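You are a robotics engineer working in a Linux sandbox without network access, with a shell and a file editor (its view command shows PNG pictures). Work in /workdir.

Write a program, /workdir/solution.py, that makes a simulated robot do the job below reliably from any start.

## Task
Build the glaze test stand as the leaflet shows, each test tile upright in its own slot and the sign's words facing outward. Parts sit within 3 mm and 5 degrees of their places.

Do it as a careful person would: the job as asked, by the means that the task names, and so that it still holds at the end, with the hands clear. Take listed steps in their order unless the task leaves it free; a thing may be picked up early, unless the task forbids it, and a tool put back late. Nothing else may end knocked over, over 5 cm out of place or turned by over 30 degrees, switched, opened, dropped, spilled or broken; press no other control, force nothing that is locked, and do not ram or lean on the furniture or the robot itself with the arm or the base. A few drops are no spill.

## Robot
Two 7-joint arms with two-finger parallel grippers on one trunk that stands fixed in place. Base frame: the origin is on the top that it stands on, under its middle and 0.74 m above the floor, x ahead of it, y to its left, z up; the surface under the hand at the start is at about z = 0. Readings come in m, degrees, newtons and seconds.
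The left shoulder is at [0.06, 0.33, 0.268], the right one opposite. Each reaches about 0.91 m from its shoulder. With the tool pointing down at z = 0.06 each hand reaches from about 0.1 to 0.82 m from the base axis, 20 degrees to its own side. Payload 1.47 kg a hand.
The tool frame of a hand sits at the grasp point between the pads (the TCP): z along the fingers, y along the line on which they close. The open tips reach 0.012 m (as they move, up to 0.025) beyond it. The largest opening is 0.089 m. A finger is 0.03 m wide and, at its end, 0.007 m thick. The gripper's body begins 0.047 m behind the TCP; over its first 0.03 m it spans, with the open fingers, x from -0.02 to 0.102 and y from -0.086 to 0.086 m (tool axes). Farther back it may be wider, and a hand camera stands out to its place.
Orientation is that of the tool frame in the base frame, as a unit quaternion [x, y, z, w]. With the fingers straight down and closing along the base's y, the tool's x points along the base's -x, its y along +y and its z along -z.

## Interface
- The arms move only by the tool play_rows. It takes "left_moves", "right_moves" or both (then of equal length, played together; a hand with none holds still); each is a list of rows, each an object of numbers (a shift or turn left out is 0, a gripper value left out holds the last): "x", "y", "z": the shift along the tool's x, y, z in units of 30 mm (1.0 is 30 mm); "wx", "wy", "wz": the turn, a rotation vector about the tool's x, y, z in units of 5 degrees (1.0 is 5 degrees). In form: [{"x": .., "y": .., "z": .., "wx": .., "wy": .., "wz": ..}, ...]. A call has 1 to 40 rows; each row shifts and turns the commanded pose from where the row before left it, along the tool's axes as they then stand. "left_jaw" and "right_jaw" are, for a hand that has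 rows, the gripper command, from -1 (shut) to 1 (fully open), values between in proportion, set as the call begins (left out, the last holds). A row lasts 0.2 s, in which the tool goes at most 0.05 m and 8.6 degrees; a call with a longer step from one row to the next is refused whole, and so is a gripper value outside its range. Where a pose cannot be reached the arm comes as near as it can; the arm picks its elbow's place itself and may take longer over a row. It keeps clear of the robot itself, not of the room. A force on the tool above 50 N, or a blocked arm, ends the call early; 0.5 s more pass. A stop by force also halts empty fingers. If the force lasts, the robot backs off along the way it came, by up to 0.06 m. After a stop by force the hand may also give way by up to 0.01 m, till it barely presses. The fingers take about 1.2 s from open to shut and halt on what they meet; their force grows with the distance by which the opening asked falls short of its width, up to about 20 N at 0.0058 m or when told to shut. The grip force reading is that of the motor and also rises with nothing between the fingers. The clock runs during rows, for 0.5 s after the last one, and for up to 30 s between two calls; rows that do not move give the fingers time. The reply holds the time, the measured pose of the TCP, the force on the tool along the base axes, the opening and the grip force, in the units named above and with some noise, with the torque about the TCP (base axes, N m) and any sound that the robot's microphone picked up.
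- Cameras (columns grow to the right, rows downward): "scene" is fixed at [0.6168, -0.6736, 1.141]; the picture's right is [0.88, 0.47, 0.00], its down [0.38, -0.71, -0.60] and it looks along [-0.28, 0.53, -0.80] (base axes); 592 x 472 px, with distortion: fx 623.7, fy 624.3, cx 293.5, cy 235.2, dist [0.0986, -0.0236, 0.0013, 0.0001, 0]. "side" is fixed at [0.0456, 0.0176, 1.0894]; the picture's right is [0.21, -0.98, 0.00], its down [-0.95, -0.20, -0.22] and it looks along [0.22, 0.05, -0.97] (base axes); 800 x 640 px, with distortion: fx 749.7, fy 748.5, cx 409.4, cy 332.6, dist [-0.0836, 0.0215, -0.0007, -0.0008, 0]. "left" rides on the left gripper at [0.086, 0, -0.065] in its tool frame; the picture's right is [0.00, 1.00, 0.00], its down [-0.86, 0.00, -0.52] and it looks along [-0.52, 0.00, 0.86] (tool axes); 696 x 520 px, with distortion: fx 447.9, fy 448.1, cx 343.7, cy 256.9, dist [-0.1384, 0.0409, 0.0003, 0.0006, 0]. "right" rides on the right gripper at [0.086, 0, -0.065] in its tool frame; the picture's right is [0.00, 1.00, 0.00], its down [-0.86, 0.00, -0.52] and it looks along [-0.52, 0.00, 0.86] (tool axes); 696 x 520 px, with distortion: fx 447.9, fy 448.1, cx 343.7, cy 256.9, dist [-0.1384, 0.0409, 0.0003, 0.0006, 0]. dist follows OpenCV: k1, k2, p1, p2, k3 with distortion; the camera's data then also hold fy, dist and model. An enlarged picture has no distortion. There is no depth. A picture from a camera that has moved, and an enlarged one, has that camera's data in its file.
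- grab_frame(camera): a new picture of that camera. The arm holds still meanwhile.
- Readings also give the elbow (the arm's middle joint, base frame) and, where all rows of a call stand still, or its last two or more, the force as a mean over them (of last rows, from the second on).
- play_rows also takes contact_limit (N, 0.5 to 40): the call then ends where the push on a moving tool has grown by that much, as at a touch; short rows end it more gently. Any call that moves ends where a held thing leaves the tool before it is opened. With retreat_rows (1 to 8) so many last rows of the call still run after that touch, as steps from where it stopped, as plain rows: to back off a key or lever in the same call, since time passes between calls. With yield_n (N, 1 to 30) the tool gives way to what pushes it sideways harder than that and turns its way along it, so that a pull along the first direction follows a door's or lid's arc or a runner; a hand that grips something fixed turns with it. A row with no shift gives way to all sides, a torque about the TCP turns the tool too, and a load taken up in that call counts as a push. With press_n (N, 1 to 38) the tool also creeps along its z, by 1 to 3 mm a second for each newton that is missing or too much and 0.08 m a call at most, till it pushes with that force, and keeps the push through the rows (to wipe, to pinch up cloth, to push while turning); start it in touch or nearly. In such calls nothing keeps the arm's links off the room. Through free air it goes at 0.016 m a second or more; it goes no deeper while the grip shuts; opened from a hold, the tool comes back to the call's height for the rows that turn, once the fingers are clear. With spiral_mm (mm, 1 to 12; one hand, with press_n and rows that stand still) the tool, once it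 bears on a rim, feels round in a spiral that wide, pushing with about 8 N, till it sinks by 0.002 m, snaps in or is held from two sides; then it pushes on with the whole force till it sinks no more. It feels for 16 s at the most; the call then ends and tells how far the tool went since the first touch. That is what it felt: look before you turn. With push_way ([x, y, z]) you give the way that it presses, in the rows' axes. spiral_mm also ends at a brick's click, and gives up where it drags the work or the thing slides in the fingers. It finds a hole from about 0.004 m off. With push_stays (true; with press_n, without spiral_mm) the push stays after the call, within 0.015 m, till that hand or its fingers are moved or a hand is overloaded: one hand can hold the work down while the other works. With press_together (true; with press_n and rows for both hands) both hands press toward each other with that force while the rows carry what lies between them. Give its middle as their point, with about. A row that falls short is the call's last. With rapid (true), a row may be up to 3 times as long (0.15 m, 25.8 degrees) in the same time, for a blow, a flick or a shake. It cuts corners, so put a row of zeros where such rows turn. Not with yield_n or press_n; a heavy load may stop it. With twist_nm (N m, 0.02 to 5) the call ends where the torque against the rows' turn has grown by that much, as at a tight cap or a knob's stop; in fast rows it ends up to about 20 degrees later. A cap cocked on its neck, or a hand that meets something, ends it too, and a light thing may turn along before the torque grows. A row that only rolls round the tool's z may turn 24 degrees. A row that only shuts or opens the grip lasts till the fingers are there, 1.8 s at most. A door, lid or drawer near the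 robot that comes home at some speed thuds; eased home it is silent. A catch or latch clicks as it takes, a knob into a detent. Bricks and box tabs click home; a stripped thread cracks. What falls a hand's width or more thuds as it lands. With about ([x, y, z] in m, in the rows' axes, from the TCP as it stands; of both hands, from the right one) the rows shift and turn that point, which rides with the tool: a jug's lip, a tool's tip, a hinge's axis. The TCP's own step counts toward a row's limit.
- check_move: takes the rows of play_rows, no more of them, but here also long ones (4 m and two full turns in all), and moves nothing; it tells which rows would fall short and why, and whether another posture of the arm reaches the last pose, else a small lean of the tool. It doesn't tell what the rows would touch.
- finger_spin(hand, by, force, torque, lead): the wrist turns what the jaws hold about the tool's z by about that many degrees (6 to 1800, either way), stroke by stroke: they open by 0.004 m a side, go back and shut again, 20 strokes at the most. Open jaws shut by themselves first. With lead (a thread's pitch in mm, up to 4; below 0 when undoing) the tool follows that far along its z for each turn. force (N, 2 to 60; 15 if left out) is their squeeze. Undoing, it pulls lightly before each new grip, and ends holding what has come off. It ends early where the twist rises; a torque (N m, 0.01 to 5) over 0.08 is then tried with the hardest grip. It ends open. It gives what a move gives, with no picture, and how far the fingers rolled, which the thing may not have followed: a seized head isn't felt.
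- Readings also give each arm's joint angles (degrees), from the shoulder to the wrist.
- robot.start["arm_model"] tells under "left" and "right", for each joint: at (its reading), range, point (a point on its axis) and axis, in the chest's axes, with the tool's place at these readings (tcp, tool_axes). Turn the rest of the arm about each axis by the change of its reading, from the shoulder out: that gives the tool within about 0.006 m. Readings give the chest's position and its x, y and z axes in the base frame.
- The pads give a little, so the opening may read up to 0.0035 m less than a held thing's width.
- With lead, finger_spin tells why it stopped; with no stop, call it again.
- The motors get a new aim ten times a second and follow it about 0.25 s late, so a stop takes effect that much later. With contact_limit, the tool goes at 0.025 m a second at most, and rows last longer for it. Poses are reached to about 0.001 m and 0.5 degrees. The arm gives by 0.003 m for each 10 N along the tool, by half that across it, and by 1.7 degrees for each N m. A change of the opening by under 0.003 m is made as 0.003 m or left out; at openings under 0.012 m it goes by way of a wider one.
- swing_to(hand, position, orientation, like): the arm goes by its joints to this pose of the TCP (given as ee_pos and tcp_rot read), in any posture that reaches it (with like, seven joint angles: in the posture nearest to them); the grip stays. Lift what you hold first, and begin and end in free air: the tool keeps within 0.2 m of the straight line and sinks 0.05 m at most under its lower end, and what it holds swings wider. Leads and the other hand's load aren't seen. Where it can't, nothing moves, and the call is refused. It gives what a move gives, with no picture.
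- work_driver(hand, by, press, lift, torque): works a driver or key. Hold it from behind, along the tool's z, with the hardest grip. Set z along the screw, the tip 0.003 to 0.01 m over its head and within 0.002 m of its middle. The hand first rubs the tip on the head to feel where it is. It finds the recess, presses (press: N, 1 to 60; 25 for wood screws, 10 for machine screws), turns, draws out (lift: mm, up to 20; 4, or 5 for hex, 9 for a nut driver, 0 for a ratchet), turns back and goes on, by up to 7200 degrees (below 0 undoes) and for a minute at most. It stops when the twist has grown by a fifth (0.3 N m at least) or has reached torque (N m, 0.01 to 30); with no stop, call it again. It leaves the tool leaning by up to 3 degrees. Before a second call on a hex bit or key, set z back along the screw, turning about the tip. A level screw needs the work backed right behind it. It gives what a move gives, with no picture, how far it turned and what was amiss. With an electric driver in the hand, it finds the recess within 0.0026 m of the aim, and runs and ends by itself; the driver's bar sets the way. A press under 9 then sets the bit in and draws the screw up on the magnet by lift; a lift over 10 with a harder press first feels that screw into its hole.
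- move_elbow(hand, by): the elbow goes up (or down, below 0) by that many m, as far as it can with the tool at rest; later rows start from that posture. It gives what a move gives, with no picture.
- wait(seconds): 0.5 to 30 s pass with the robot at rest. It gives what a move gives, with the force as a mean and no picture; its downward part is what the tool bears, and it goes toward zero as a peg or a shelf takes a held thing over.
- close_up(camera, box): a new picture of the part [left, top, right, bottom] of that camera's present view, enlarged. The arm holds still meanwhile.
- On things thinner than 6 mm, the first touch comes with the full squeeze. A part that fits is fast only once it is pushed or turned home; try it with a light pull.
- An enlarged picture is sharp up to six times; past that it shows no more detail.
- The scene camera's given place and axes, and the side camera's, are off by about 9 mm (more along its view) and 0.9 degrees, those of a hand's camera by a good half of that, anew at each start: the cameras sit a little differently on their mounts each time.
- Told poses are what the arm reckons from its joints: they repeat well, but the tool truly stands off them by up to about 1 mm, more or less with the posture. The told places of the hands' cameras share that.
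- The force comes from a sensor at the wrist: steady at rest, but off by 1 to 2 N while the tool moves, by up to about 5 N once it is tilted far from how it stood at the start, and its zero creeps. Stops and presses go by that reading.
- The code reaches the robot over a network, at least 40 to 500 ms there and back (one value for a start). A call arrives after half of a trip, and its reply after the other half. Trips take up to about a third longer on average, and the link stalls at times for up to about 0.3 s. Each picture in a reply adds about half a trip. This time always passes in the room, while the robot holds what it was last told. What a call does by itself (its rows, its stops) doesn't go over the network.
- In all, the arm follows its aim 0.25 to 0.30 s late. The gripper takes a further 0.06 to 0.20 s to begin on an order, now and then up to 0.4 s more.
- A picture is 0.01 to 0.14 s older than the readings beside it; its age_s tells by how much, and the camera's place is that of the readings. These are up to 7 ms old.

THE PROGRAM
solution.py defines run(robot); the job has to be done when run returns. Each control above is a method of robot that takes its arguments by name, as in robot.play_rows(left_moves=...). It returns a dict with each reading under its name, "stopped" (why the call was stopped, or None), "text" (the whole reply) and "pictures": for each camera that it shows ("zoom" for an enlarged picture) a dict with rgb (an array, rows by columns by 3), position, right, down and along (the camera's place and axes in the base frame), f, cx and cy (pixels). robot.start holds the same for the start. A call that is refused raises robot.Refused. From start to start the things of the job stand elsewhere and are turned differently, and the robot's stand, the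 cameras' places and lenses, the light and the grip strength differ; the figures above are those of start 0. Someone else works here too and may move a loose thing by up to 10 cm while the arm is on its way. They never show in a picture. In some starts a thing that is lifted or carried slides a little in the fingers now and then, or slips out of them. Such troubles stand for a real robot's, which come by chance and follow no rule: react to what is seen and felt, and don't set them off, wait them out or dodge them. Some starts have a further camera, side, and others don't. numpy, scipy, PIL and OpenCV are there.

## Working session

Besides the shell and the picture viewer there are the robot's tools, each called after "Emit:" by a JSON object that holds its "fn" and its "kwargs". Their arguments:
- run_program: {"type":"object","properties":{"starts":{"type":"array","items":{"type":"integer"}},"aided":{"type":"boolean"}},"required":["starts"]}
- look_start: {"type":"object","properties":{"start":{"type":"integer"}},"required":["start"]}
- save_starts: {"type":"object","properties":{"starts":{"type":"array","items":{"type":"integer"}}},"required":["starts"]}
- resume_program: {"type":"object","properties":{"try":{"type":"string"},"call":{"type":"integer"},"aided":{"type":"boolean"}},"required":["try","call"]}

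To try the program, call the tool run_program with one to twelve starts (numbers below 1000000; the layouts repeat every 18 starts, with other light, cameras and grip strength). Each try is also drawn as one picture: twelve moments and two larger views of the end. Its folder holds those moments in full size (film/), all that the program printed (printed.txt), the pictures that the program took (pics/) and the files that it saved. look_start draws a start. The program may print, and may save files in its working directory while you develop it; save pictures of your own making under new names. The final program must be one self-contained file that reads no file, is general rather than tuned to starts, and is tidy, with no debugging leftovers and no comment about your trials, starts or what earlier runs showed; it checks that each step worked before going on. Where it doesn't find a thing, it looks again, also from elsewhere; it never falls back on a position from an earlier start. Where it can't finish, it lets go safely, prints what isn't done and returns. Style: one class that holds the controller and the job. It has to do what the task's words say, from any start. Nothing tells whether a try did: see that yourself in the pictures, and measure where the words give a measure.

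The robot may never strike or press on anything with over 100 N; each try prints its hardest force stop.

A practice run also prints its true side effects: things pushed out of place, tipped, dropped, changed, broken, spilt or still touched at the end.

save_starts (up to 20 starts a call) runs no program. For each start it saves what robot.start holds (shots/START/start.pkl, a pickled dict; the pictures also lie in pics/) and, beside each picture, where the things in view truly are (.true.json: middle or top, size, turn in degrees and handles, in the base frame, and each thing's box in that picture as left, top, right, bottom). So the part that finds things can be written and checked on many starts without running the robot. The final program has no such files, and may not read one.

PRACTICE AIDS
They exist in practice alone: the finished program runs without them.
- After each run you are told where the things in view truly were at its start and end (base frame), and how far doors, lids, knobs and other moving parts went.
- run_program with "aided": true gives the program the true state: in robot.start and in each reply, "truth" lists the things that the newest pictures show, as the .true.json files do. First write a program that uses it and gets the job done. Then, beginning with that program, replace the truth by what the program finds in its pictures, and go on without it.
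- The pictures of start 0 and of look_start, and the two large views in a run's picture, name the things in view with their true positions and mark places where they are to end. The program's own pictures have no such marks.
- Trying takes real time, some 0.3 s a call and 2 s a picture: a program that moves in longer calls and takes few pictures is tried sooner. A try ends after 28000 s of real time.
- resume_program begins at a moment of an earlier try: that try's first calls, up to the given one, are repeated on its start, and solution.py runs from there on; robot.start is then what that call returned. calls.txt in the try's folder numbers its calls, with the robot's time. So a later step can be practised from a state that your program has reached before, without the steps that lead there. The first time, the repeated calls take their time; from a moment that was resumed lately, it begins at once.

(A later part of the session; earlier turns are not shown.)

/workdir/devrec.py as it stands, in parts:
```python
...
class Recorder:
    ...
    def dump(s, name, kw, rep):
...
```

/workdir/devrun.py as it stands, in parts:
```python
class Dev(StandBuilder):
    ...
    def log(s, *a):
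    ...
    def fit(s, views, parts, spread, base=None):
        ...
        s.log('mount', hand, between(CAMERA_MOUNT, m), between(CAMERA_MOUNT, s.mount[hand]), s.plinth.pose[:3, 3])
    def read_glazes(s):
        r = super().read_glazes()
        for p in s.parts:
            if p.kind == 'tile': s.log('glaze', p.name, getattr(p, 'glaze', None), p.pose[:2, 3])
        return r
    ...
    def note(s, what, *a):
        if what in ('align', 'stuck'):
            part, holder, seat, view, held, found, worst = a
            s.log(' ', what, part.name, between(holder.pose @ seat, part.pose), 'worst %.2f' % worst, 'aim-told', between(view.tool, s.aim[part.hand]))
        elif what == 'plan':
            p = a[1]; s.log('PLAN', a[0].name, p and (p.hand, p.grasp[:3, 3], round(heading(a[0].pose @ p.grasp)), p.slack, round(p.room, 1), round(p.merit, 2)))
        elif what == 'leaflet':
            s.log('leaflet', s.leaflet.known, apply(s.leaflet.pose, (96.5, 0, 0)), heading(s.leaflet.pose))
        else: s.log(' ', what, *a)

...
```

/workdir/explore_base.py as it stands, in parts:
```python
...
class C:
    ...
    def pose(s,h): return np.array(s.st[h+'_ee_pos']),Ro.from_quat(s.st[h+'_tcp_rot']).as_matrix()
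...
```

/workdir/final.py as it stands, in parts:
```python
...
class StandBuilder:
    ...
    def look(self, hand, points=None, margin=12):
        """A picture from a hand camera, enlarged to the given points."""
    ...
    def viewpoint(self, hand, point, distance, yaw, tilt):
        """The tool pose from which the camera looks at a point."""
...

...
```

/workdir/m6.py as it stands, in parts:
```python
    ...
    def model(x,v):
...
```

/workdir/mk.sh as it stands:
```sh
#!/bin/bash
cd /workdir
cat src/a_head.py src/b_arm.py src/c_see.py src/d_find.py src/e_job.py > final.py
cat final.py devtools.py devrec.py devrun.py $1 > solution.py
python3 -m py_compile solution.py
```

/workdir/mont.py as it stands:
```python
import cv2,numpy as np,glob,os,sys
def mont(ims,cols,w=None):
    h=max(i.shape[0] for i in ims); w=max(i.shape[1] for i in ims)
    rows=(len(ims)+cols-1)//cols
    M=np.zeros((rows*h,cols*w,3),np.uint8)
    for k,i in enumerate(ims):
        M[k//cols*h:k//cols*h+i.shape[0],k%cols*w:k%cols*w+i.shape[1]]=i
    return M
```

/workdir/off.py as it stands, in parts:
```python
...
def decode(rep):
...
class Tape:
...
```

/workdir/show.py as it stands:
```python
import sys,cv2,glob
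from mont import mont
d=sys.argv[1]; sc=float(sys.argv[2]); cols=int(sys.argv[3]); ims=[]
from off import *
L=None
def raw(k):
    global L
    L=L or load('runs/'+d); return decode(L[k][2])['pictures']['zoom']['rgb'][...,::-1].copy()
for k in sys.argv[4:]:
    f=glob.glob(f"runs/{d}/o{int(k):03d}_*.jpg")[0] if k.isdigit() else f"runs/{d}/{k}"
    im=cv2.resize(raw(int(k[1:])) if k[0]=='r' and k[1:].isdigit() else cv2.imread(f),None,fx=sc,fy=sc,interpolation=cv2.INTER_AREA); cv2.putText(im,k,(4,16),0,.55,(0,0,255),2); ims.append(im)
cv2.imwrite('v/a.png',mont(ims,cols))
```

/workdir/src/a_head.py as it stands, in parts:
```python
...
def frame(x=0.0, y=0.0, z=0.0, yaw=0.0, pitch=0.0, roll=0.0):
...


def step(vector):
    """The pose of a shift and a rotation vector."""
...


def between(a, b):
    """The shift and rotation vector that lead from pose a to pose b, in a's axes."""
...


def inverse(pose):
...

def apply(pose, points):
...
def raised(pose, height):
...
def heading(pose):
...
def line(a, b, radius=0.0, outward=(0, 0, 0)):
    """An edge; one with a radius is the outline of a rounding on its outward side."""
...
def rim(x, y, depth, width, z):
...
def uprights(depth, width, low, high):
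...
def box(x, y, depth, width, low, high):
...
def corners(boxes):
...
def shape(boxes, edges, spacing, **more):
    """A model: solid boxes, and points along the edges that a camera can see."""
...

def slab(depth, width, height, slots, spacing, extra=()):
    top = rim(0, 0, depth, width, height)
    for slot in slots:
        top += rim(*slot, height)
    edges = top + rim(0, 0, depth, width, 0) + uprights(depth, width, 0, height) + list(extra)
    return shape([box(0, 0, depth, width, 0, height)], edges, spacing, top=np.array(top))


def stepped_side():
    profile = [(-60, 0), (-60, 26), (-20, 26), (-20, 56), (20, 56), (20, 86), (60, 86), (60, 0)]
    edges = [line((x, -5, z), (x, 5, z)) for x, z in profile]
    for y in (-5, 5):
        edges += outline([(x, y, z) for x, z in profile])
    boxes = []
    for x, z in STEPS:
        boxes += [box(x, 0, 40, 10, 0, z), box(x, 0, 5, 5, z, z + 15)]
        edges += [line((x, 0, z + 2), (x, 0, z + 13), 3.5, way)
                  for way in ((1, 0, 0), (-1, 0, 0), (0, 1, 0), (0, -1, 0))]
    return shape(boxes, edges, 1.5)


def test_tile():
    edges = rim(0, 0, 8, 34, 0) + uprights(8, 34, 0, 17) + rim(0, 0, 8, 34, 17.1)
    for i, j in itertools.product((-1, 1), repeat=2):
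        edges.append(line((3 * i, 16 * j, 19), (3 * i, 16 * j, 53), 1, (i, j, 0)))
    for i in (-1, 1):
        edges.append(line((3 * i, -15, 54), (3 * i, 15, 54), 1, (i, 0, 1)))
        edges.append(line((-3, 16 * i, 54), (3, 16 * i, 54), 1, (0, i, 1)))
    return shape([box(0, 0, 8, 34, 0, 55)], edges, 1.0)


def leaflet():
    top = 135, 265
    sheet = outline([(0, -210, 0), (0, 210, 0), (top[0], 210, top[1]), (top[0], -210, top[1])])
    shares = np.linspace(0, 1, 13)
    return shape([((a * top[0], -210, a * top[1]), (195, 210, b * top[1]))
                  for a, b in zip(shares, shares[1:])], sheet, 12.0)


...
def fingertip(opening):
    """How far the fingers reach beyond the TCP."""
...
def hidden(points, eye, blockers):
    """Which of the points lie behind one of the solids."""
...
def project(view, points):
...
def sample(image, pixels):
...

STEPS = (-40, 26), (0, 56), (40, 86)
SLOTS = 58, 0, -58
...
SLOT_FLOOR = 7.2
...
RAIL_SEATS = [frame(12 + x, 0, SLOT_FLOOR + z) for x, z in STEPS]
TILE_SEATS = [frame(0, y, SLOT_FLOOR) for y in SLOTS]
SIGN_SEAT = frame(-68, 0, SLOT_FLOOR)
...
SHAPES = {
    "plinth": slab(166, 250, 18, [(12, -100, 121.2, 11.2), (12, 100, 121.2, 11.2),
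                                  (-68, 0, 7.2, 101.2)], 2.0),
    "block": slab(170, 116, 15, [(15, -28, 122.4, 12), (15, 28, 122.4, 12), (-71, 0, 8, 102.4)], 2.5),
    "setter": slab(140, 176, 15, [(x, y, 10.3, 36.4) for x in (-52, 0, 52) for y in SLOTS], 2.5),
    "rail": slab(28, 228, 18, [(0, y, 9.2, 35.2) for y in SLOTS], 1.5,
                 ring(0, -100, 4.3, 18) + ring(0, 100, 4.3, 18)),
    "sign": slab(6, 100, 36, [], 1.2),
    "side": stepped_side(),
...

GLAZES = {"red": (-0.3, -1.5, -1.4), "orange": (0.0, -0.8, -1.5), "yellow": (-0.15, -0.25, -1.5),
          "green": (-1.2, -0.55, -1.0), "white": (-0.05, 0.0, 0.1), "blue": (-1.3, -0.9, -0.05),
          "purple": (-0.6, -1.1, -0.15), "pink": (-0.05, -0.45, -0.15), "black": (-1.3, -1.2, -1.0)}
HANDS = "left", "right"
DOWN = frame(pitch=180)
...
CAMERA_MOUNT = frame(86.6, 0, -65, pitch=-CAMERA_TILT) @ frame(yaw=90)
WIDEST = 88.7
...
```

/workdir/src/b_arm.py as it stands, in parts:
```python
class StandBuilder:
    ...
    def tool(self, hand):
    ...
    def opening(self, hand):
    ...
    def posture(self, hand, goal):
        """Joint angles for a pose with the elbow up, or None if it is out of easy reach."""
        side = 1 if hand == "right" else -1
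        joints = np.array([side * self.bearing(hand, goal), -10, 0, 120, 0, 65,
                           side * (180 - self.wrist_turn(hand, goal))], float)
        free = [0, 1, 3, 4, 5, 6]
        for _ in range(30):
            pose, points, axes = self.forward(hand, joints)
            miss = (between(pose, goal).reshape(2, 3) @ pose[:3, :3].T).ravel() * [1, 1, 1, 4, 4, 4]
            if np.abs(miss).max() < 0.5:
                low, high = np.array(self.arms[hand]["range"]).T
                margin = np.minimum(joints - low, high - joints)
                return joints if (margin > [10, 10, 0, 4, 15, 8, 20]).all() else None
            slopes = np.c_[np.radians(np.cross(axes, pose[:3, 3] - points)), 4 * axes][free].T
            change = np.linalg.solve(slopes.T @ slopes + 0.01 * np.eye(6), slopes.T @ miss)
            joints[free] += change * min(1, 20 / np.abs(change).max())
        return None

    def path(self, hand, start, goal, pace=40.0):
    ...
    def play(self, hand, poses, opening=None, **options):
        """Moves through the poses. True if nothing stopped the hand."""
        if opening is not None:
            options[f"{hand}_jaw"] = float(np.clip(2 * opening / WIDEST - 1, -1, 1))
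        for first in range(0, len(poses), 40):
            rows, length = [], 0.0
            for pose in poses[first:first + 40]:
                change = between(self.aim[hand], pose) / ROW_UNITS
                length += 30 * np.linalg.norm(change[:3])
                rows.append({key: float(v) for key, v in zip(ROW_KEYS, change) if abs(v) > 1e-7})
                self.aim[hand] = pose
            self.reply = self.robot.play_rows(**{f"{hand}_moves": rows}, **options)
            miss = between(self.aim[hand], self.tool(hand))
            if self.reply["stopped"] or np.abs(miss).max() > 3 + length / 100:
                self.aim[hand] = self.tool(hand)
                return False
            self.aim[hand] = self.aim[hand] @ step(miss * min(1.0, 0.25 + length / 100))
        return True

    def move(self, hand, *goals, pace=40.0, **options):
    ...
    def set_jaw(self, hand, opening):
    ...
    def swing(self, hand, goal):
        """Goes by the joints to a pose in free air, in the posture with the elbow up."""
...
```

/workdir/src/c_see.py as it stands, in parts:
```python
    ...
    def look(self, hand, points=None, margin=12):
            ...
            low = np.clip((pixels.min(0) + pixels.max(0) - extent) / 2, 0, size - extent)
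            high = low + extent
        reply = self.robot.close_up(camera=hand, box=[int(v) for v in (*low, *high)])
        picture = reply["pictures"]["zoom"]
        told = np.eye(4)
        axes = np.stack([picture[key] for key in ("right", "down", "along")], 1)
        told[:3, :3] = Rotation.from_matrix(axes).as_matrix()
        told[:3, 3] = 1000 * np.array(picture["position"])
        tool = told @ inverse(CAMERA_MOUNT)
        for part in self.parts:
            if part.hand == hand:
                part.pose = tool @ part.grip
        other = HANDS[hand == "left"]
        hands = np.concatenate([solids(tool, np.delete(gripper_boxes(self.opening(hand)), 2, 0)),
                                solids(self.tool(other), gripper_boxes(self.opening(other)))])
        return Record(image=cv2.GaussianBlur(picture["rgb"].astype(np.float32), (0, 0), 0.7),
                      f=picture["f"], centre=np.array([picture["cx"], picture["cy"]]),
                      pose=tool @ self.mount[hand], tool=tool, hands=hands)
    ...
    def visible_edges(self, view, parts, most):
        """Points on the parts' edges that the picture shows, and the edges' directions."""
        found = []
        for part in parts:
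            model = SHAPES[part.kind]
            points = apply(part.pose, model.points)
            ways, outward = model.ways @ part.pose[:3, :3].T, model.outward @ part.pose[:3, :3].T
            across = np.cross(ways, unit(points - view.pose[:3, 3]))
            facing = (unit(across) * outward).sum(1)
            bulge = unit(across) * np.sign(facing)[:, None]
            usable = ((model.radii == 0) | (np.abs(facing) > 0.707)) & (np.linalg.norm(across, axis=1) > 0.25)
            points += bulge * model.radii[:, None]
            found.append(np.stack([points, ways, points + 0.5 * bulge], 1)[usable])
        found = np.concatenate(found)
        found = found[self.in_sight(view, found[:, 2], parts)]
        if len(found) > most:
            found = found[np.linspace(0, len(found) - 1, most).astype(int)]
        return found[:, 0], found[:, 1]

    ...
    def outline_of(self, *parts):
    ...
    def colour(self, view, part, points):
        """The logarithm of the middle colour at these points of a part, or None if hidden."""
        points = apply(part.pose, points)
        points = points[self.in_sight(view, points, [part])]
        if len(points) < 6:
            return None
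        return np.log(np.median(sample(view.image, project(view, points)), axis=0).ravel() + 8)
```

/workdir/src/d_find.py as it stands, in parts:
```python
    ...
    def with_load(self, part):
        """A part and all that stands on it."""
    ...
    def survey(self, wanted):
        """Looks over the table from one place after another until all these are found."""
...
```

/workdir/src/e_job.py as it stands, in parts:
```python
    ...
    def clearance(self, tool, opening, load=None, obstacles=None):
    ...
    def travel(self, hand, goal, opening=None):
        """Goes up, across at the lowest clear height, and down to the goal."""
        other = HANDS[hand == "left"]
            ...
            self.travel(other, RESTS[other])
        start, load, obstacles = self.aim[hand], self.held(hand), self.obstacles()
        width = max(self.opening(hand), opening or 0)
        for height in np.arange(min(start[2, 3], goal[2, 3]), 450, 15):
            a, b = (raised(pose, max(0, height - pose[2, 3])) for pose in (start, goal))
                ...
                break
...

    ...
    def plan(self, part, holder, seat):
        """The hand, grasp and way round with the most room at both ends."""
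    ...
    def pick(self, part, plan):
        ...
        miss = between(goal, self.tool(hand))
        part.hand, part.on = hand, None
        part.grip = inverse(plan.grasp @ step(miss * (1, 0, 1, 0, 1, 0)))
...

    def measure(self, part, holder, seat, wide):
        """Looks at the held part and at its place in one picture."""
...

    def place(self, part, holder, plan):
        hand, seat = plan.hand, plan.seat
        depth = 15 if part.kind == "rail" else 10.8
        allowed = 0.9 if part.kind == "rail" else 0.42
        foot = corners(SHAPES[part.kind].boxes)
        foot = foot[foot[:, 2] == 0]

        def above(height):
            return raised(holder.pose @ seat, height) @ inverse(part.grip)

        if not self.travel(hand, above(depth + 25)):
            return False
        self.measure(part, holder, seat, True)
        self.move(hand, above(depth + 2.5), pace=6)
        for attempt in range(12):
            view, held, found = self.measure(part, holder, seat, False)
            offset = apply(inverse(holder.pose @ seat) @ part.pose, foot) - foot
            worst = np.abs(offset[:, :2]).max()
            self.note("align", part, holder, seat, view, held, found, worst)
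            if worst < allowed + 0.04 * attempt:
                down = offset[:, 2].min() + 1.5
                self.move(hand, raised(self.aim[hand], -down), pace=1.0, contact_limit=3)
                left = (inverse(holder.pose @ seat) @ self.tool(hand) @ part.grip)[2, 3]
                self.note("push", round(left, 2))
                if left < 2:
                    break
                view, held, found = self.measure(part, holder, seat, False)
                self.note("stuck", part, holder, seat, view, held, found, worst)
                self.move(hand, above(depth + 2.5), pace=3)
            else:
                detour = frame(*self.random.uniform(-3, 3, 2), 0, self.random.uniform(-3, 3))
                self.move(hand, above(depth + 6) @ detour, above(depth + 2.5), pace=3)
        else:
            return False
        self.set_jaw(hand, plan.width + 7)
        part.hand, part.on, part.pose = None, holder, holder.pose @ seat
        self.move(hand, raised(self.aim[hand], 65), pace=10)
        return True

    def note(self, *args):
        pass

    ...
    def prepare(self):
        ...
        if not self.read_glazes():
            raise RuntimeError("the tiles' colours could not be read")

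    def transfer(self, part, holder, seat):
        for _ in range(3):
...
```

```bash
cd /workdir && sed -n 136,146p runs/010_start0/calls.txt | cut -c1-150; python3 - <<'E'
from off import *
import base64,zlib
t=Tape('runs/010_start0')
st=dict(t.start); st['pictures']={k:{**p,'rgb':p['rgb'][:,:,:1]*0} for k,p in st['pictures'].items() if k in('left','right')}
blob=base64.b64encode(zlib.compress(pickle.dumps({k:st[k] for k in('pictures','arm_model','chest position')}))).decode()
open('x_side.py','w').write('''
import base64,zlib
def run(robot):
    r=Recorder(robot); r.start={**r.start,**_pickle.loads(zlib.decompress(base64.b64decode("%s")))}
    b=Dev(r)
    print(b.tool('right'),b.opening('right'))
    b.move('right',raised(b.aim['right'],100)); g=frame(380,-80,300,0)@DOWN; b.move('right',g)
    foot=apply(g,(0,0,52))
    for yaw,tilt in((90,59),(-90,59),(130,59),(-130,59),(180,59),(0,59)):
        goal=b.viewpoint('left',foot,230,yaw,tilt)
        print(yaw,goal[:3,3],b.posture('left',goal))
        if goal[1,3]>0 and b.swing('left',goal):
            v=b.look('left',foot+corners([box(0,0,30,30,-12,16)]),5); cv2.imwrite(f'side{yaw}.png',v.image[...,::-1])
            b.move('right',frame(380,-80,300,90)@DOWN)
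            v=b.look('left',foot+corners([box(0,0,30,30,-12,16)]),5); cv2.imwrite(f'side{yaw}b.png',v.image[...,::-1])
            break
'''%blob)
print(len(blob))
E
./mk.sh x_side.py
```

```text
136 259.8 s close_up
137 262.6 s play_rows
138 262.7 s close_up
139 265.6 s play_rows
140 267.2 s play_rows
141 269.0 s play_rows
142 270.7 s play_rows
143 275.9 s play_rows
144 276.0 s close_up
145 277.8 s play_rows
146 277.9 s close_up
3268
```

Emit:
{"fn": "resume_program", "kwargs": {"try": "010_start0", "call": 141}}

```text
start 0: the program ran to its end; ended at 286 s after 6 calls; force stops 0; side effects: gt purple tile is still touched; picture: runs/011_start0/film.png
truly, at the start (base frame, m): stepped side middle [0.338, 0.257, 0.057], turned -98.0 degrees; stepped side middle [0.33, 0.201, 0.057], turned -98.0 degrees; title sign middle [0.249, 0.241, 0.024], turned -98.0 degrees; slotted rail middle [0.277, 0.343, 0.009], turned -6.0 degrees; red test tile middle [0.385, -0.23, 0.034], turned -65.0 degrees; orange test tile middle [0.408, -0.155, 0.034], turned -65.0 degrees; yellow test tile middle [0.338, -0.252, 0.034], turned -65.0 degrees; slotted rail middle [0.33, 0.4, 0.009], turned 0.0 degrees; green test tile middle [0.363, -0.305, 0.034], turned -65.0 degrees; white test tile middle [0.457, -0.26, 0.034], turned -65.0 degrees; blue test tile middle [0.361, -0.177, 0.034], turned -65.0 degrees; slotted rail middle [0.217, 0.502, 0.009], turned -28.0 degrees; purple test tile middle [0.433, -0.208, 0.034], turned -65.0 degrees; pink test tile middle [0.41, -0.282, 0.034], turned -65.0 degrees; black test tile middle [0.314, -0.199, 0.034], turned -65.0 degrees; parts block middle [0.319, 0.231, 0.008], turned -98.0 degrees
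truly, at the end (base frame, m): stepped side middle [0.332, 0.12, 0.058], turned -90.0 degrees; stepped side middle [0.332, -0.08, 0.058], turned -90.0 degrees; title sign middle [0.249, 0.241, 0.024], turned -98.0 degrees; slotted rail middle [0.292, 0.02, 0.042], turned -90.0 degrees; red test tile middle [0.385, -0.23, 0.034], turned -65.0 degrees; orange test tile middle [0.408, -0.155, 0.034], turned -65.0 degrees; yellow test tile middle [0.338, -0.252, 0.034], turned -65.0 degrees; slotted rail middle [0.331, 0.02, 0.072], turned -90.0 degrees; green test tile middle [0.363, -0.305, 0.034], turned -65.0 degrees; white test tile middle [0.457, -0.26, 0.034], turned -65.0 degrees; blue test tile middle [0.361, -0.177, 0.034], turned -65.0 degrees; slotted rail middle [0.371, 0.021, 0.102], turned -90.0 degrees; purple test tile middle [0.38, -0.079, 0.268], turned -179.0 degrees; pink test tile middle [0.41, -0.282, 0.034], turned -65.0 degrees; black test tile middle [0.314, -0.199, 0.034], turned -65.0 degrees; slate plinth middle [0.32, 0.02, 0.009], turned -90.0 degrees
[[   0.91    0.42   -0.    433.2 ]
 [   0.42   -0.91    0.   -208.4 ]
 [  -0.     -0.     -1.     90.8 ]
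 [   0.      0.      0.      1.  ]] 34.0
90 [380.    16.4  343.61] [  24.04  -24.7     0.    139.34   67.61   57.85 -101.35]
[ WARN:0@158.007] global loadsave.cpp:1063 imwrite_ Unsupported depth image for selected encoder is fallbacked to CV_8U.
```

```bash
cd /workdir && ls runs/011_start0; python3 show.py 011_start0 1 2 side90.png side90b.png
```

```text
calls.txt
film
film.png
log.txt
pics
printed.txt
rec.pkl
side90.png
side90b.png
solution.py
```

View /workdir/v/a.png

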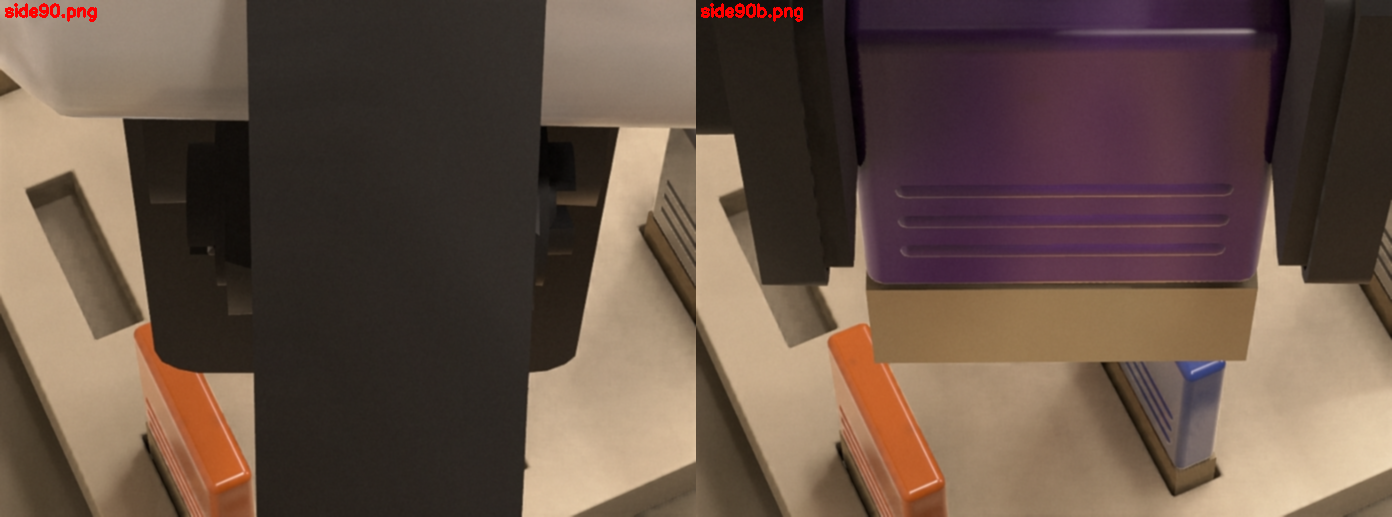

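```bash
cd /workdir && sed -i 's/in((90,59),(-90,59),(130,59),(-130,59),(180,59),(0,59))/in((-90,-59),(90,-59),(-60,-59),(60,-59),(120,-59),(-120,-59))/' x_side.py && ./mk.sh x_side.py
```

```text
(no output)
```

Emit:
{"fn": "resume_program", "kwargs": {"try": "010_start0", "call": 141}}

```text
start 0: the program ran to its end; ended at 286 s after 6 calls; force stops 0; side effects: gt purple tile is still touched; picture: runs/012_start0/film.png
truly, at the start (base frame, m): stepped side middle [0.338, 0.257, 0.057], turned -98.0 degrees; stepped side middle [0.33, 0.201, 0.057], turned -98.0 degrees; title sign middle [0.249, 0.241, 0.024], turned -98.0 degrees; slotted rail middle [0.277, 0.343, 0.009], turned -6.0 degrees; red test tile middle [0.385, -0.23, 0.034], turned -65.0 degrees; orange test tile middle [0.408, -0.155, 0.034], turned -65.0 degrees; yellow test tile middle [0.338, -0.252, 0.034], turned -65.0 degrees; slotted rail middle [0.33, 0.4, 0.009], turned 0.0 degrees; green test tile middle [0.363, -0.305, 0.034], turned -65.0 degrees; white test tile middle [0.457, -0.26, 0.034], turned -65.0 degrees; blue test tile middle [0.361, -0.177, 0.034], turned -65.0 degrees; slotted rail middle [0.217, 0.502, 0.009], turned -28.0 degrees; purple test tile middle [0.433, -0.208, 0.034], turned -65.0 degrees; pink test tile middle [0.41, -0.282, 0.034], turned -65.0 degrees; black test tile middle [0.314, -0.199, 0.034], turned -65.0 degrees; parts block middle [0.319, 0.231, 0.008], turned -98.0 degrees
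truly, at the end (base frame, m): stepped side middle [0.332, 0.12, 0.058], turned -90.0 degrees; stepped side middle [0.332, -0.08, 0.058], turned -90.0 degrees; title sign middle [0.249, 0.241, 0.024], turned -98.0 degrees; slotted rail middle [0.292, 0.02, 0.042], turned -90.0 degrees; red test tile middle [0.385, -0.23, 0.034], turned -65.0 degrees; orange test tile middle [0.408, -0.155, 0.034], turned -65.0 degrees; yellow test tile middle [0.338, -0.252, 0.034], turned -65.0 degrees; slotted rail middle [0.331, 0.02, 0.072], turned -90.0 degrees; green test tile middle [0.363, -0.305, 0.034], turned -65.0 degrees; white test tile middle [0.457, -0.26, 0.034], turned -65.0 degrees; blue test tile middle [0.361, -0.177, 0.034], turned -65.0 degrees; slotted rail middle [0.371, 0.021, 0.102], turned -90.0 degrees; purple test tile middle [0.38, -0.08, 0.269], turned -179.0 degrees; pink test tile middle [0.41, -0.282, 0.034], turned -65.0 degrees; black test tile middle [0.314, -0.199, 0.034], turned -65.0 degrees; slate plinth middle [0.32, 0.02, 0.009], turned -90.0 degrees
[[   0.91    0.42   -0.    433.2 ]
 [   0.42   -0.91    0.   -208.4 ]
 [  -0.     -0.     -1.     90.8 ]
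 [   0.      0.      0.      1.  ]] 34.0
-90 [380.    49.68 288.23] [ 18.4  -23.36   0.   145.71  70.35  59.7   68.18]
[ WARN:0@9.684] global loadsave.cpp:1063 imwrite_ Unsupported depth image for selected encoder is fallbacked to CV_8U.
```

```bash
cd /workdir && python3 show.py 012_start0 1 2 side-90.png side-90b.png
```

```text
(no output)
```

View /workdir/v/a.png

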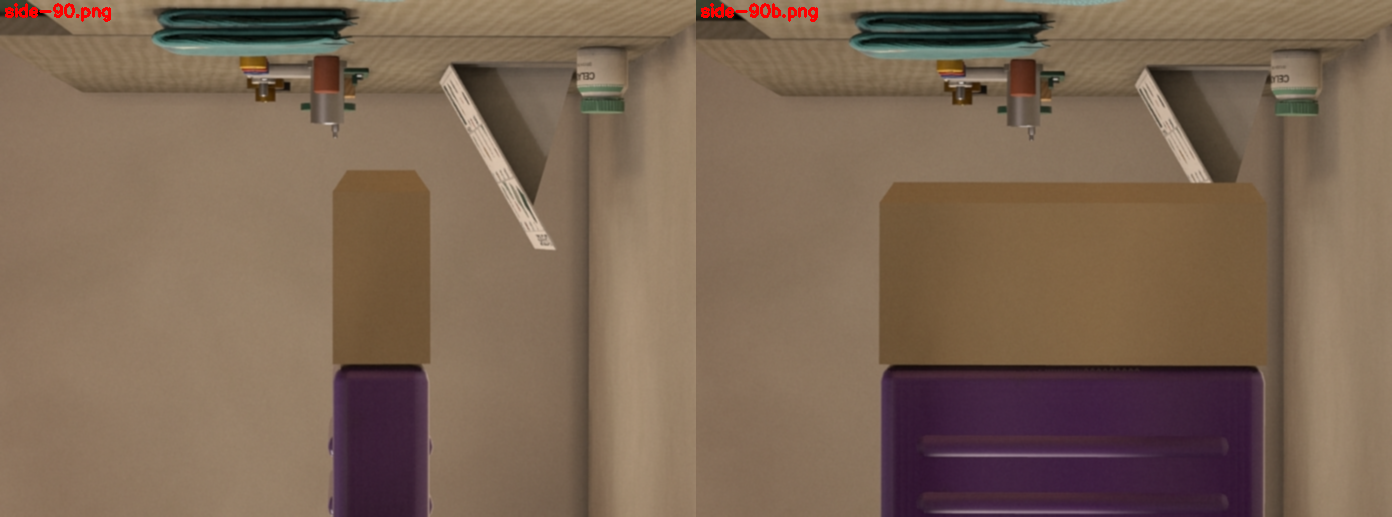

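```bash
cd /workdir && grep -n "jaw 0" runs/010_start0/log.txt | head -3; python3 - <<'E'
s=open('x_side.py').read()
h=s[:s.index("    print(b.tool('right')")]
open('x_side2.py','w').write(h+'''
    b.move('left',raised(b.aim['left'],150)); g=frame(380,80,340,180)@DOWN; b.move('left',g)
    T=g@inverse(frame(12,0,38,180)@frame(z=fingertip(10))@DOWN)
    foot=apply(T,(0,0,5))
    goal=b.viewpoint('right',foot,260,90,-59); print(goal[:3,3],b.posture('right',goal))
    if b.swing('right',goal):
        v=b.look('right',foot+corners([box(0,0,130,10,-12,100)]),5); cv2.imwrite('a.png',v.image[...,::-1])
        v=b.look('right',foot+corners([box(55,0,20,10,-12,16)]),5); cv2.imwrite('b.png',v.image[...,::-1])
        v=b.look('right',foot+corners([box(-40,0,20,10,20,45)]),5); cv2.imwrite('c.png',v.image[...,::-1])
        b.move('left',frame(380,110,340,90)@DOWN)
        v=b.look('right',foot+corners([box(0,0,20,10,-12,16)]),5); cv2.imwrite('d.png',v.image[...,::-1])
''')
E
./mk.sh x_side2.py
```

```text
35:[39 98s]   jaw 0 9.9 [-0.3, -0.6, 0.4] [-15.6 -16.5  44.  160.   21.4  33.7   0.9]
61:[62 133s]   jaw 0 9.9 [0.1, -0.3, 0.2] [-16.1 -17.3  34.1 162.5  18.4  33.   -6.8]
84:[83 164s]   jaw 0 27.9 [0.3, -0.3, 0.6] [-17.3 -18.2  20.1 175.1  16.   23.  -19.3]
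```

Emit:
{"fn": "resume_program", "kwargs": {"try": "010_start0", "call": 40}}

```text
start 0: the program ran to its end; ended at 110 s after 8 calls; force stops 0; side effects: gt cheek1 is still touched; picture: runs/013_start0/film.png
truly, at the start (base frame, m): stepped side middle [0.338, 0.257, 0.057], turned -98.0 degrees; stepped side middle [0.33, 0.201, 0.057], turned -98.0 degrees; title sign middle [0.249, 0.241, 0.024], turned -98.0 degrees; slotted rail middle [0.277, 0.343, 0.009], turned -6.0 degrees; red test tile middle [0.385, -0.23, 0.034], turned -65.0 degrees; orange test tile middle [0.408, -0.155, 0.034], turned -65.0 degrees; yellow test tile middle [0.338, -0.252, 0.034], turned -65.0 degrees; slotted rail middle [0.33, 0.4, 0.009], turned 0.0 degrees; green test tile middle [0.363, -0.305, 0.034], turned -65.0 degrees; white test tile middle [0.457, -0.26, 0.034], turned -65.0 degrees; blue test tile middle [0.361, -0.177, 0.034], turned -65.0 degrees; slotted rail middle [0.217, 0.502, 0.009], turned -28.0 degrees; purple test tile middle [0.433, -0.208, 0.034], turned -65.0 degrees; pink test tile middle [0.41, -0.282, 0.034], turned -65.0 degrees; black test tile middle [0.314, -0.199, 0.034], turned -65.0 degrees; parts block middle [0.319, 0.231, 0.008], turned -98.0 degrees
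truly, at the end (base frame, m): stepped side middle [0.338, 0.257, 0.057], turned -98.0 degrees; stepped side middle [0.379, 0.123, 0.328], turned -179.0 degrees; title sign middle [0.249, 0.241, 0.024], turned -98.0 degrees; slotted rail middle [0.277, 0.343, 0.009], turned -6.0 degrees; red test tile middle [0.385, -0.23, 0.034], turned -65.0 degrees; orange test tile middle [0.408, -0.155, 0.034], turned -65.0 degrees; yellow test tile middle [0.338, -0.252, 0.034], turned -65.0 degrees; slotted rail middle [0.33, 0.4, 0.009], turned 0.0 degrees; green test tile middle [0.363, -0.305, 0.034], turned -65.0 degrees; white test tile middle [0.457, -0.26, 0.034], turned -65.0 degrees; blue test tile middle [0.361, -0.177, 0.034], turned -65.0 degrees; slotted rail middle [0.217, 0.502, 0.009], turned -28.0 degrees; purple test tile middle [0.433, -0.208, 0.034], turned -65.0 degrees; pink test tile middle [0.41, -0.282, 0.034], turned -65.0 degrees; black test tile middle [0.314, -0.199, 0.034], turned -65.0 degrees; slate plinth middle [0.32, 0.02, 0.009], turned -90.0 degrees
[368.   -79.68 322.34] [ 12.13 -30.06   0.   145.77  65.27  67.3   72.69]
[ WARN:0@50.858] global loadsave.cpp:1063 imwrite_ Unsupported depth image for selected encoder is fallbacked to CV_8U.
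```

```bash
cd /workdir && python3 show.py 013_start0 1 2 a.png b.png c.png d.png
```

```text
(no output)
```

View /workdir/v/a.png

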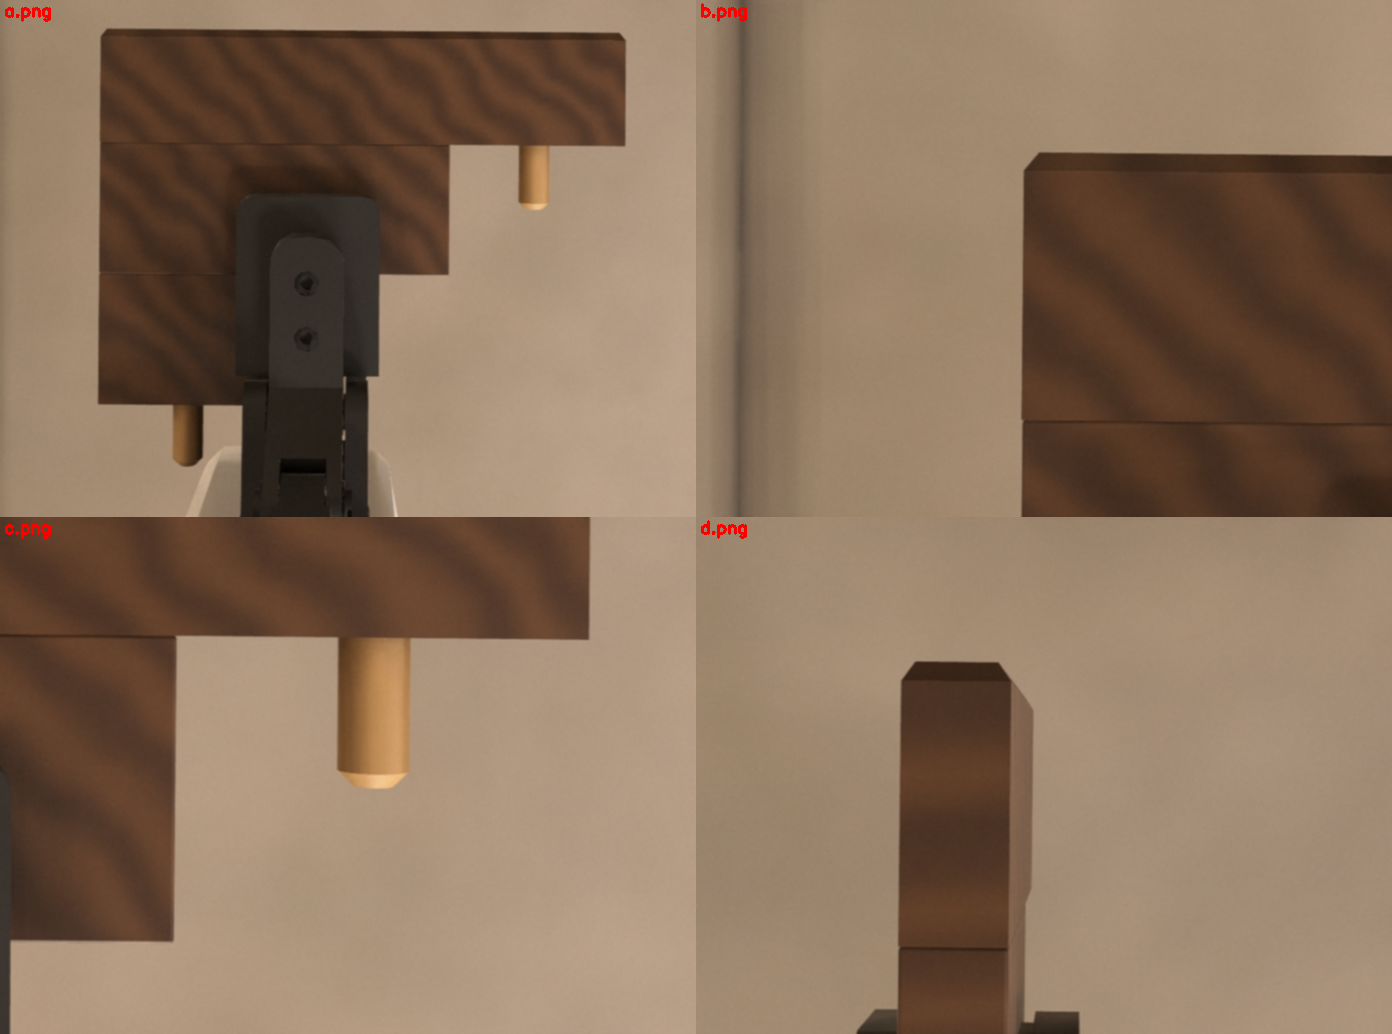

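```bash
cd /workdir && python3 - <<'E'
import re
def sub(f,a,b):
    s=open(f).read(); assert s.count(a)==1,(f,a,s.count(a)); open(f,'w').write(s.replace(a,b))
A='src/a_head.py'
sub(A,'''def slab(depth, width, height, slots, spacing, extra=()):
''','''def slab(depth, width, height, slots, spacing, extra=(), low=0.0):
''')
sub(A,'''rim(0, 0, depth, width, 0) + uprights(depth, width, 0, height) + list(extra)''','''rim(0, 0, depth, width, low) + uprights(depth, width, low, height) + list(extra)''')
sub(A,'''[(-60, 0), (-60, 26), (-20, 26), (-20, 56), (20, 56), (20, 86), (60, 86), (60, 0)]''','''[(-60, CHAMFER), (-60, 26), (-20, 26), (-20, 56), (20, 56), (20, 86), (60, 86), (60, CHAMFER)]''')
s=open(A).read(); i=s.index('def test_tile'); j=s.index('def leaflet')
open(A,'w').write(s[:i]+'''def test_tile():
    edges = rim(0, 0, 8, 34, CHAMFER) + uprights(8, 34, CHAMFER, 16) + rim(0, 0, 8, 34, 16)
    x, y, z, radius = 2.5, 15.5, 53.6, 1.4
    for i in (-1, 1):
        edges += [line((x * i, y * j, 18), (x * i, y * j, z), radius, (i, j, 0)) for j in (-1, 1)]
        edges += [line((x * i, -y, z), (x * i, y, z), radius, (i, 0, 1)),
                  line((-x, y * i, z), (x, y * i, z), radius, (0, i, 1))]
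    return shape([box(0, 0, 8, 34, 0, 55)], edges, 1.0)


'''+s[j:])
sub(A,'STEPS = (-40','CHAMFER = 1.8\nSTEPS = (-40')
sub(A,'TILE_SEATS = [frame(0, y, SLOT_FLOOR)','TILE_SEATS = [frame(0, y, 6)')
sub(A,'slab(6, 100, 36, [], 1.2)','slab(6, 100, 36, [], 1.2, low=CHAMFER)')
s=open(A).read(); i=s.index('GLAZES = '); j=s.index('HANDS = ')
open(A,'w').write(s[:i]+'''GLAZES = {"red": (170, 85, 80), "orange": (210, 110, 65), "yellow": (200, 165, 70),
          "green": (75, 115, 75), "white": (200, 198, 195), "blue": (90, 105, 160),
          "purple": (100, 65, 125), "pink": (200, 125, 155), "black": (75, 75, 75)}

'''+s[j:])
C='src/c_see.py'
sub(C,'points + 0.5 * bulge], 1)','points + 0.5 * bulge * model.radii[:, None]], 1)')
sub(C,'''        tool = told @ inverse(CAMERA_MOUNT)
''','''        tool = self.aim[hand] = told @ inverse(CAMERA_MOUNT)
''')
B='src/b_arm.py'
sub(B,'''            miss = between(self.aim[hand], self.tool(hand))
            if self.reply["stopped"] or np.abs(miss).max() > 3 + length / 100:
                self.aim[hand] = self.tool(hand)
                return False
            self.aim[hand] = self.aim[hand] @ step(miss * min(1.0, 0.25 + length / 100))
        return True
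''','''            miss = np.abs(between(self.aim[hand], self.tool(hand))).max()
            stopped = self.lost_load(hand) or self.reply["stopped"] or miss > 3 + length / 100
            if stopped or length > 60:
                self.aim[hand] = self.tool(hand)
            if stopped:
                return False
        return True

    def lost_load(self, hand):
        """Notices when the held part has slipped out of the fingers."""
        part = self.held(hand)
        if part is None or self.opening(hand) > part.width - 3.5:
            return False
        part.pose, part.hand, part.known = self.tool(hand) @ part.grip, None, False
        return True
''')
D='src/d_find.py'
s=open(D).read(); i=s.index('    def read_glazes')
open(D,'w').write(s[:i]+'''    def views_of(self, holder, turns, hands):
        """Slanted pictures of a holder and its load, from each of these sides that is in reach."""
        for turn, hand in itertools.product(turns, hands):
            goal = self.viewpoint(hand, holder.pose[:3, 3], 330, heading(holder.pose) + turn, 0)
            if self.posture(hand, goal) is None or self.clearance(goal, WIDEST) < 20:
                continue
            if self.travel(hand, goal, WIDEST):
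                group = self.with_load(holder)
                view = self.look(hand, self.outline_of(*group))
                if self.fit([view], group, (4, 4, 0, 0, 0, 2)) > 0.45:
                    yield view
                else:
                    holder.known = False
                    self.survey([holder])

    def read_glazes(self):
        """Names the tiles by how their colours stand to each other."""
        tiles = [part for part in self.parts if part.kind == "tile"]
        faces = [(x, y, z) for x in (-4, 4) for y in range(-12, 13, 4) for z in range(36, 53, 4)]
        seen = [[] for _ in tiles]
        for view in self.views_of(self.setter, (0, 180, 40, -40, 140, -140), HANDS[::-1]):
            for tile, colours in zip(tiles, seen):
                colours += self.colour(view, tile, faces)
            if all(seen):
                colours = np.array([np.mean(colours, 0) for colours in seen])
                misses = contrasts(colours)[:, None] - contrasts(np.log(list(GLAZES.values())))
                costs = ((misses - 0.5 * misses.mean(2, keepdims=True)) ** 2).sum(2)
                for tile, colour, k in zip(tiles, colours, linear_sum_assignment(costs)[1]):
                    tile.name, tile.glaze = f"{list(GLAZES)[k]} tile", colour
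                self.note("costs", np.sort(costs, 1)[:, :2].T)
                return True
        return False

    def read_sign(self, sign):
        """Turns the sign's frame so that its pale label lies on the front."""
        face = [(x, y, z) for x in (-3, 3) for y in range(-42, 43, 3) for z in range(14, 34, 2)]
        for view in self.views_of(self.block, (180, 0, 140, -140, 40, -40), HANDS):
            self.note("sign", view, self.colour(view, sign, face),
                      self.colour(view, sign, [(0, y, 36) for y in range(-45, 46, 5)]),
                      apply(inverse(sign.pose), view.pose[:3, 3]))
            return True
        return False

''')
sub(C,'''        """The logarithm of the middle colour at these points of a part, or None if hidden."""''','''        """A list with the logarithm of the middle colour at these points, empty if they are hidden."""''')
sub(C,'''            return None
        return np.log(np.median(sample(view.image, project(view, points)), axis=0).ravel() + 8)''','''            return []
        return [np.log(np.median(sample(view.image, project(view, points)), axis=0).ravel() + 8)]
''')
sub(A,'''CHAMFER = 1.8
''','''def contrasts(colours):
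    """Colours without the cast, brightness and contrast that they share."""
    colours = colours - colours.mean(0)
    return colours / colours.std()


CHAMFER = 1.8
''')
Ej='src/e_job.py'
sub(Ej,'''        width = max(self.opening(hand), opening or 0)
''','''        opening = opening if load is None else None
        width = max(self.opening(hand), opening or 0)
''')
sub(Ej,'part.hand, part.on = hand, None','part.hand, part.on, part.width = hand, None, plan.width')
s=open(Ej).read(); i=s.index('    def place(self'); j=s.index('    def note(')
open(Ej,'w').write(s[:i]+'''    def place(self, part, holder, plan):
        hand, seat = plan.hand, plan.seat
        depth = {"rail": 15, "tile": 12}.get(part.kind, 10.8)
        foot = corners(SHAPES[part.kind].boxes)
        foot = foot[foot[:, 2] == 0]

        def above(height):
            return raised(holder.pose @ seat, height) @ inverse(part.grip)

        if not self.travel(hand, above(depth + 25)):
            return False
        self.measure(part, holder, seat, True)
        self.move(hand, above(depth + 3), pace=6)
        for attempt in range(12):
            if part.hand is None:
                return False
            view, held, found = self.measure(part, holder, seat, False)
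            offset = apply(inverse(holder.pose @ seat) @ part.pose, foot) - foot
            worst = np.abs(offset[:, :2]).max()
            self.note("align", part, holder, seat, view, held, found, worst)
            if worst < 0.6 + 0.1 * attempt:
                down = offset[:, 2].min() + 1.5
                self.move(hand, raised(self.aim[hand], -down), pace=1.0, contact_limit=3)
                left = (inverse(holder.pose @ seat) @ self.tool(hand) @ part.grip)[2, 3]
                self.note("push", round(left, 2))
                if left < 1.5:
                    break
                view, held, found = self.measure(part, holder, seat, False)
                self.note("stuck", part, holder, seat, view, held, found, worst)
            self.move(hand, above(depth + 3), pace=3)
        else:
            return False
        part.hand, part.on, part.pose = None, holder, holder.pose @ seat
        self.set_jaw(hand, plan.width + 7)
        self.move(hand, raised(self.aim[hand], 65), pace=10)
        view = self.look(hand, np.r_[self.outline_of(part), apply(part.pose, corners([box(0, 0, 60, 100, 0, 20)]))])
        self.fit([view], self.with_load(self.plinth), (1, 1, 0.3, 0, 0, 0.3))
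        share = self.fit([view], [part], (1, 1, 1, 1, 1, 1))
        self.note("seated", round(share, 2), between(holder.pose @ seat, part.pose))
        part.pose = holder.pose @ seat
        return True

'''+s[j:])
sub(Ej,'''            raise RuntimeError("the tiles' colours could not be read")
''','''            raise RuntimeError("the tiles' colours could not be read")
        self.read_sign(next(part for part in self.parts if part.kind == "sign"))
''')
sub('devrun.py',"""        else: s.log(' ', what, *a)""","""        elif what == 'sign': s.log(' sign', *a[1:])
        else: s.log(' ', what, *a)
    def lost_load(s, hand):
        r = super().lost_load(hand)
        if r: s.log('  LOST', s.tool(hand)[:3, 3], s.reply['text'][:300]); print('LOST at call', s.robot.n)
        return r
    def transfer(s, part, holder, seat):
        _pickle.dump({k: v for k, v in vars(s).items() if k not in ('robot', 'lf', 'reply', 'lens')}, open(f'state{s.robot.n:03d}.pkl', 'wb'))
        super().transfer(part, holder, seat)""")
E
./mk.sh
```

```text
(no output)
```

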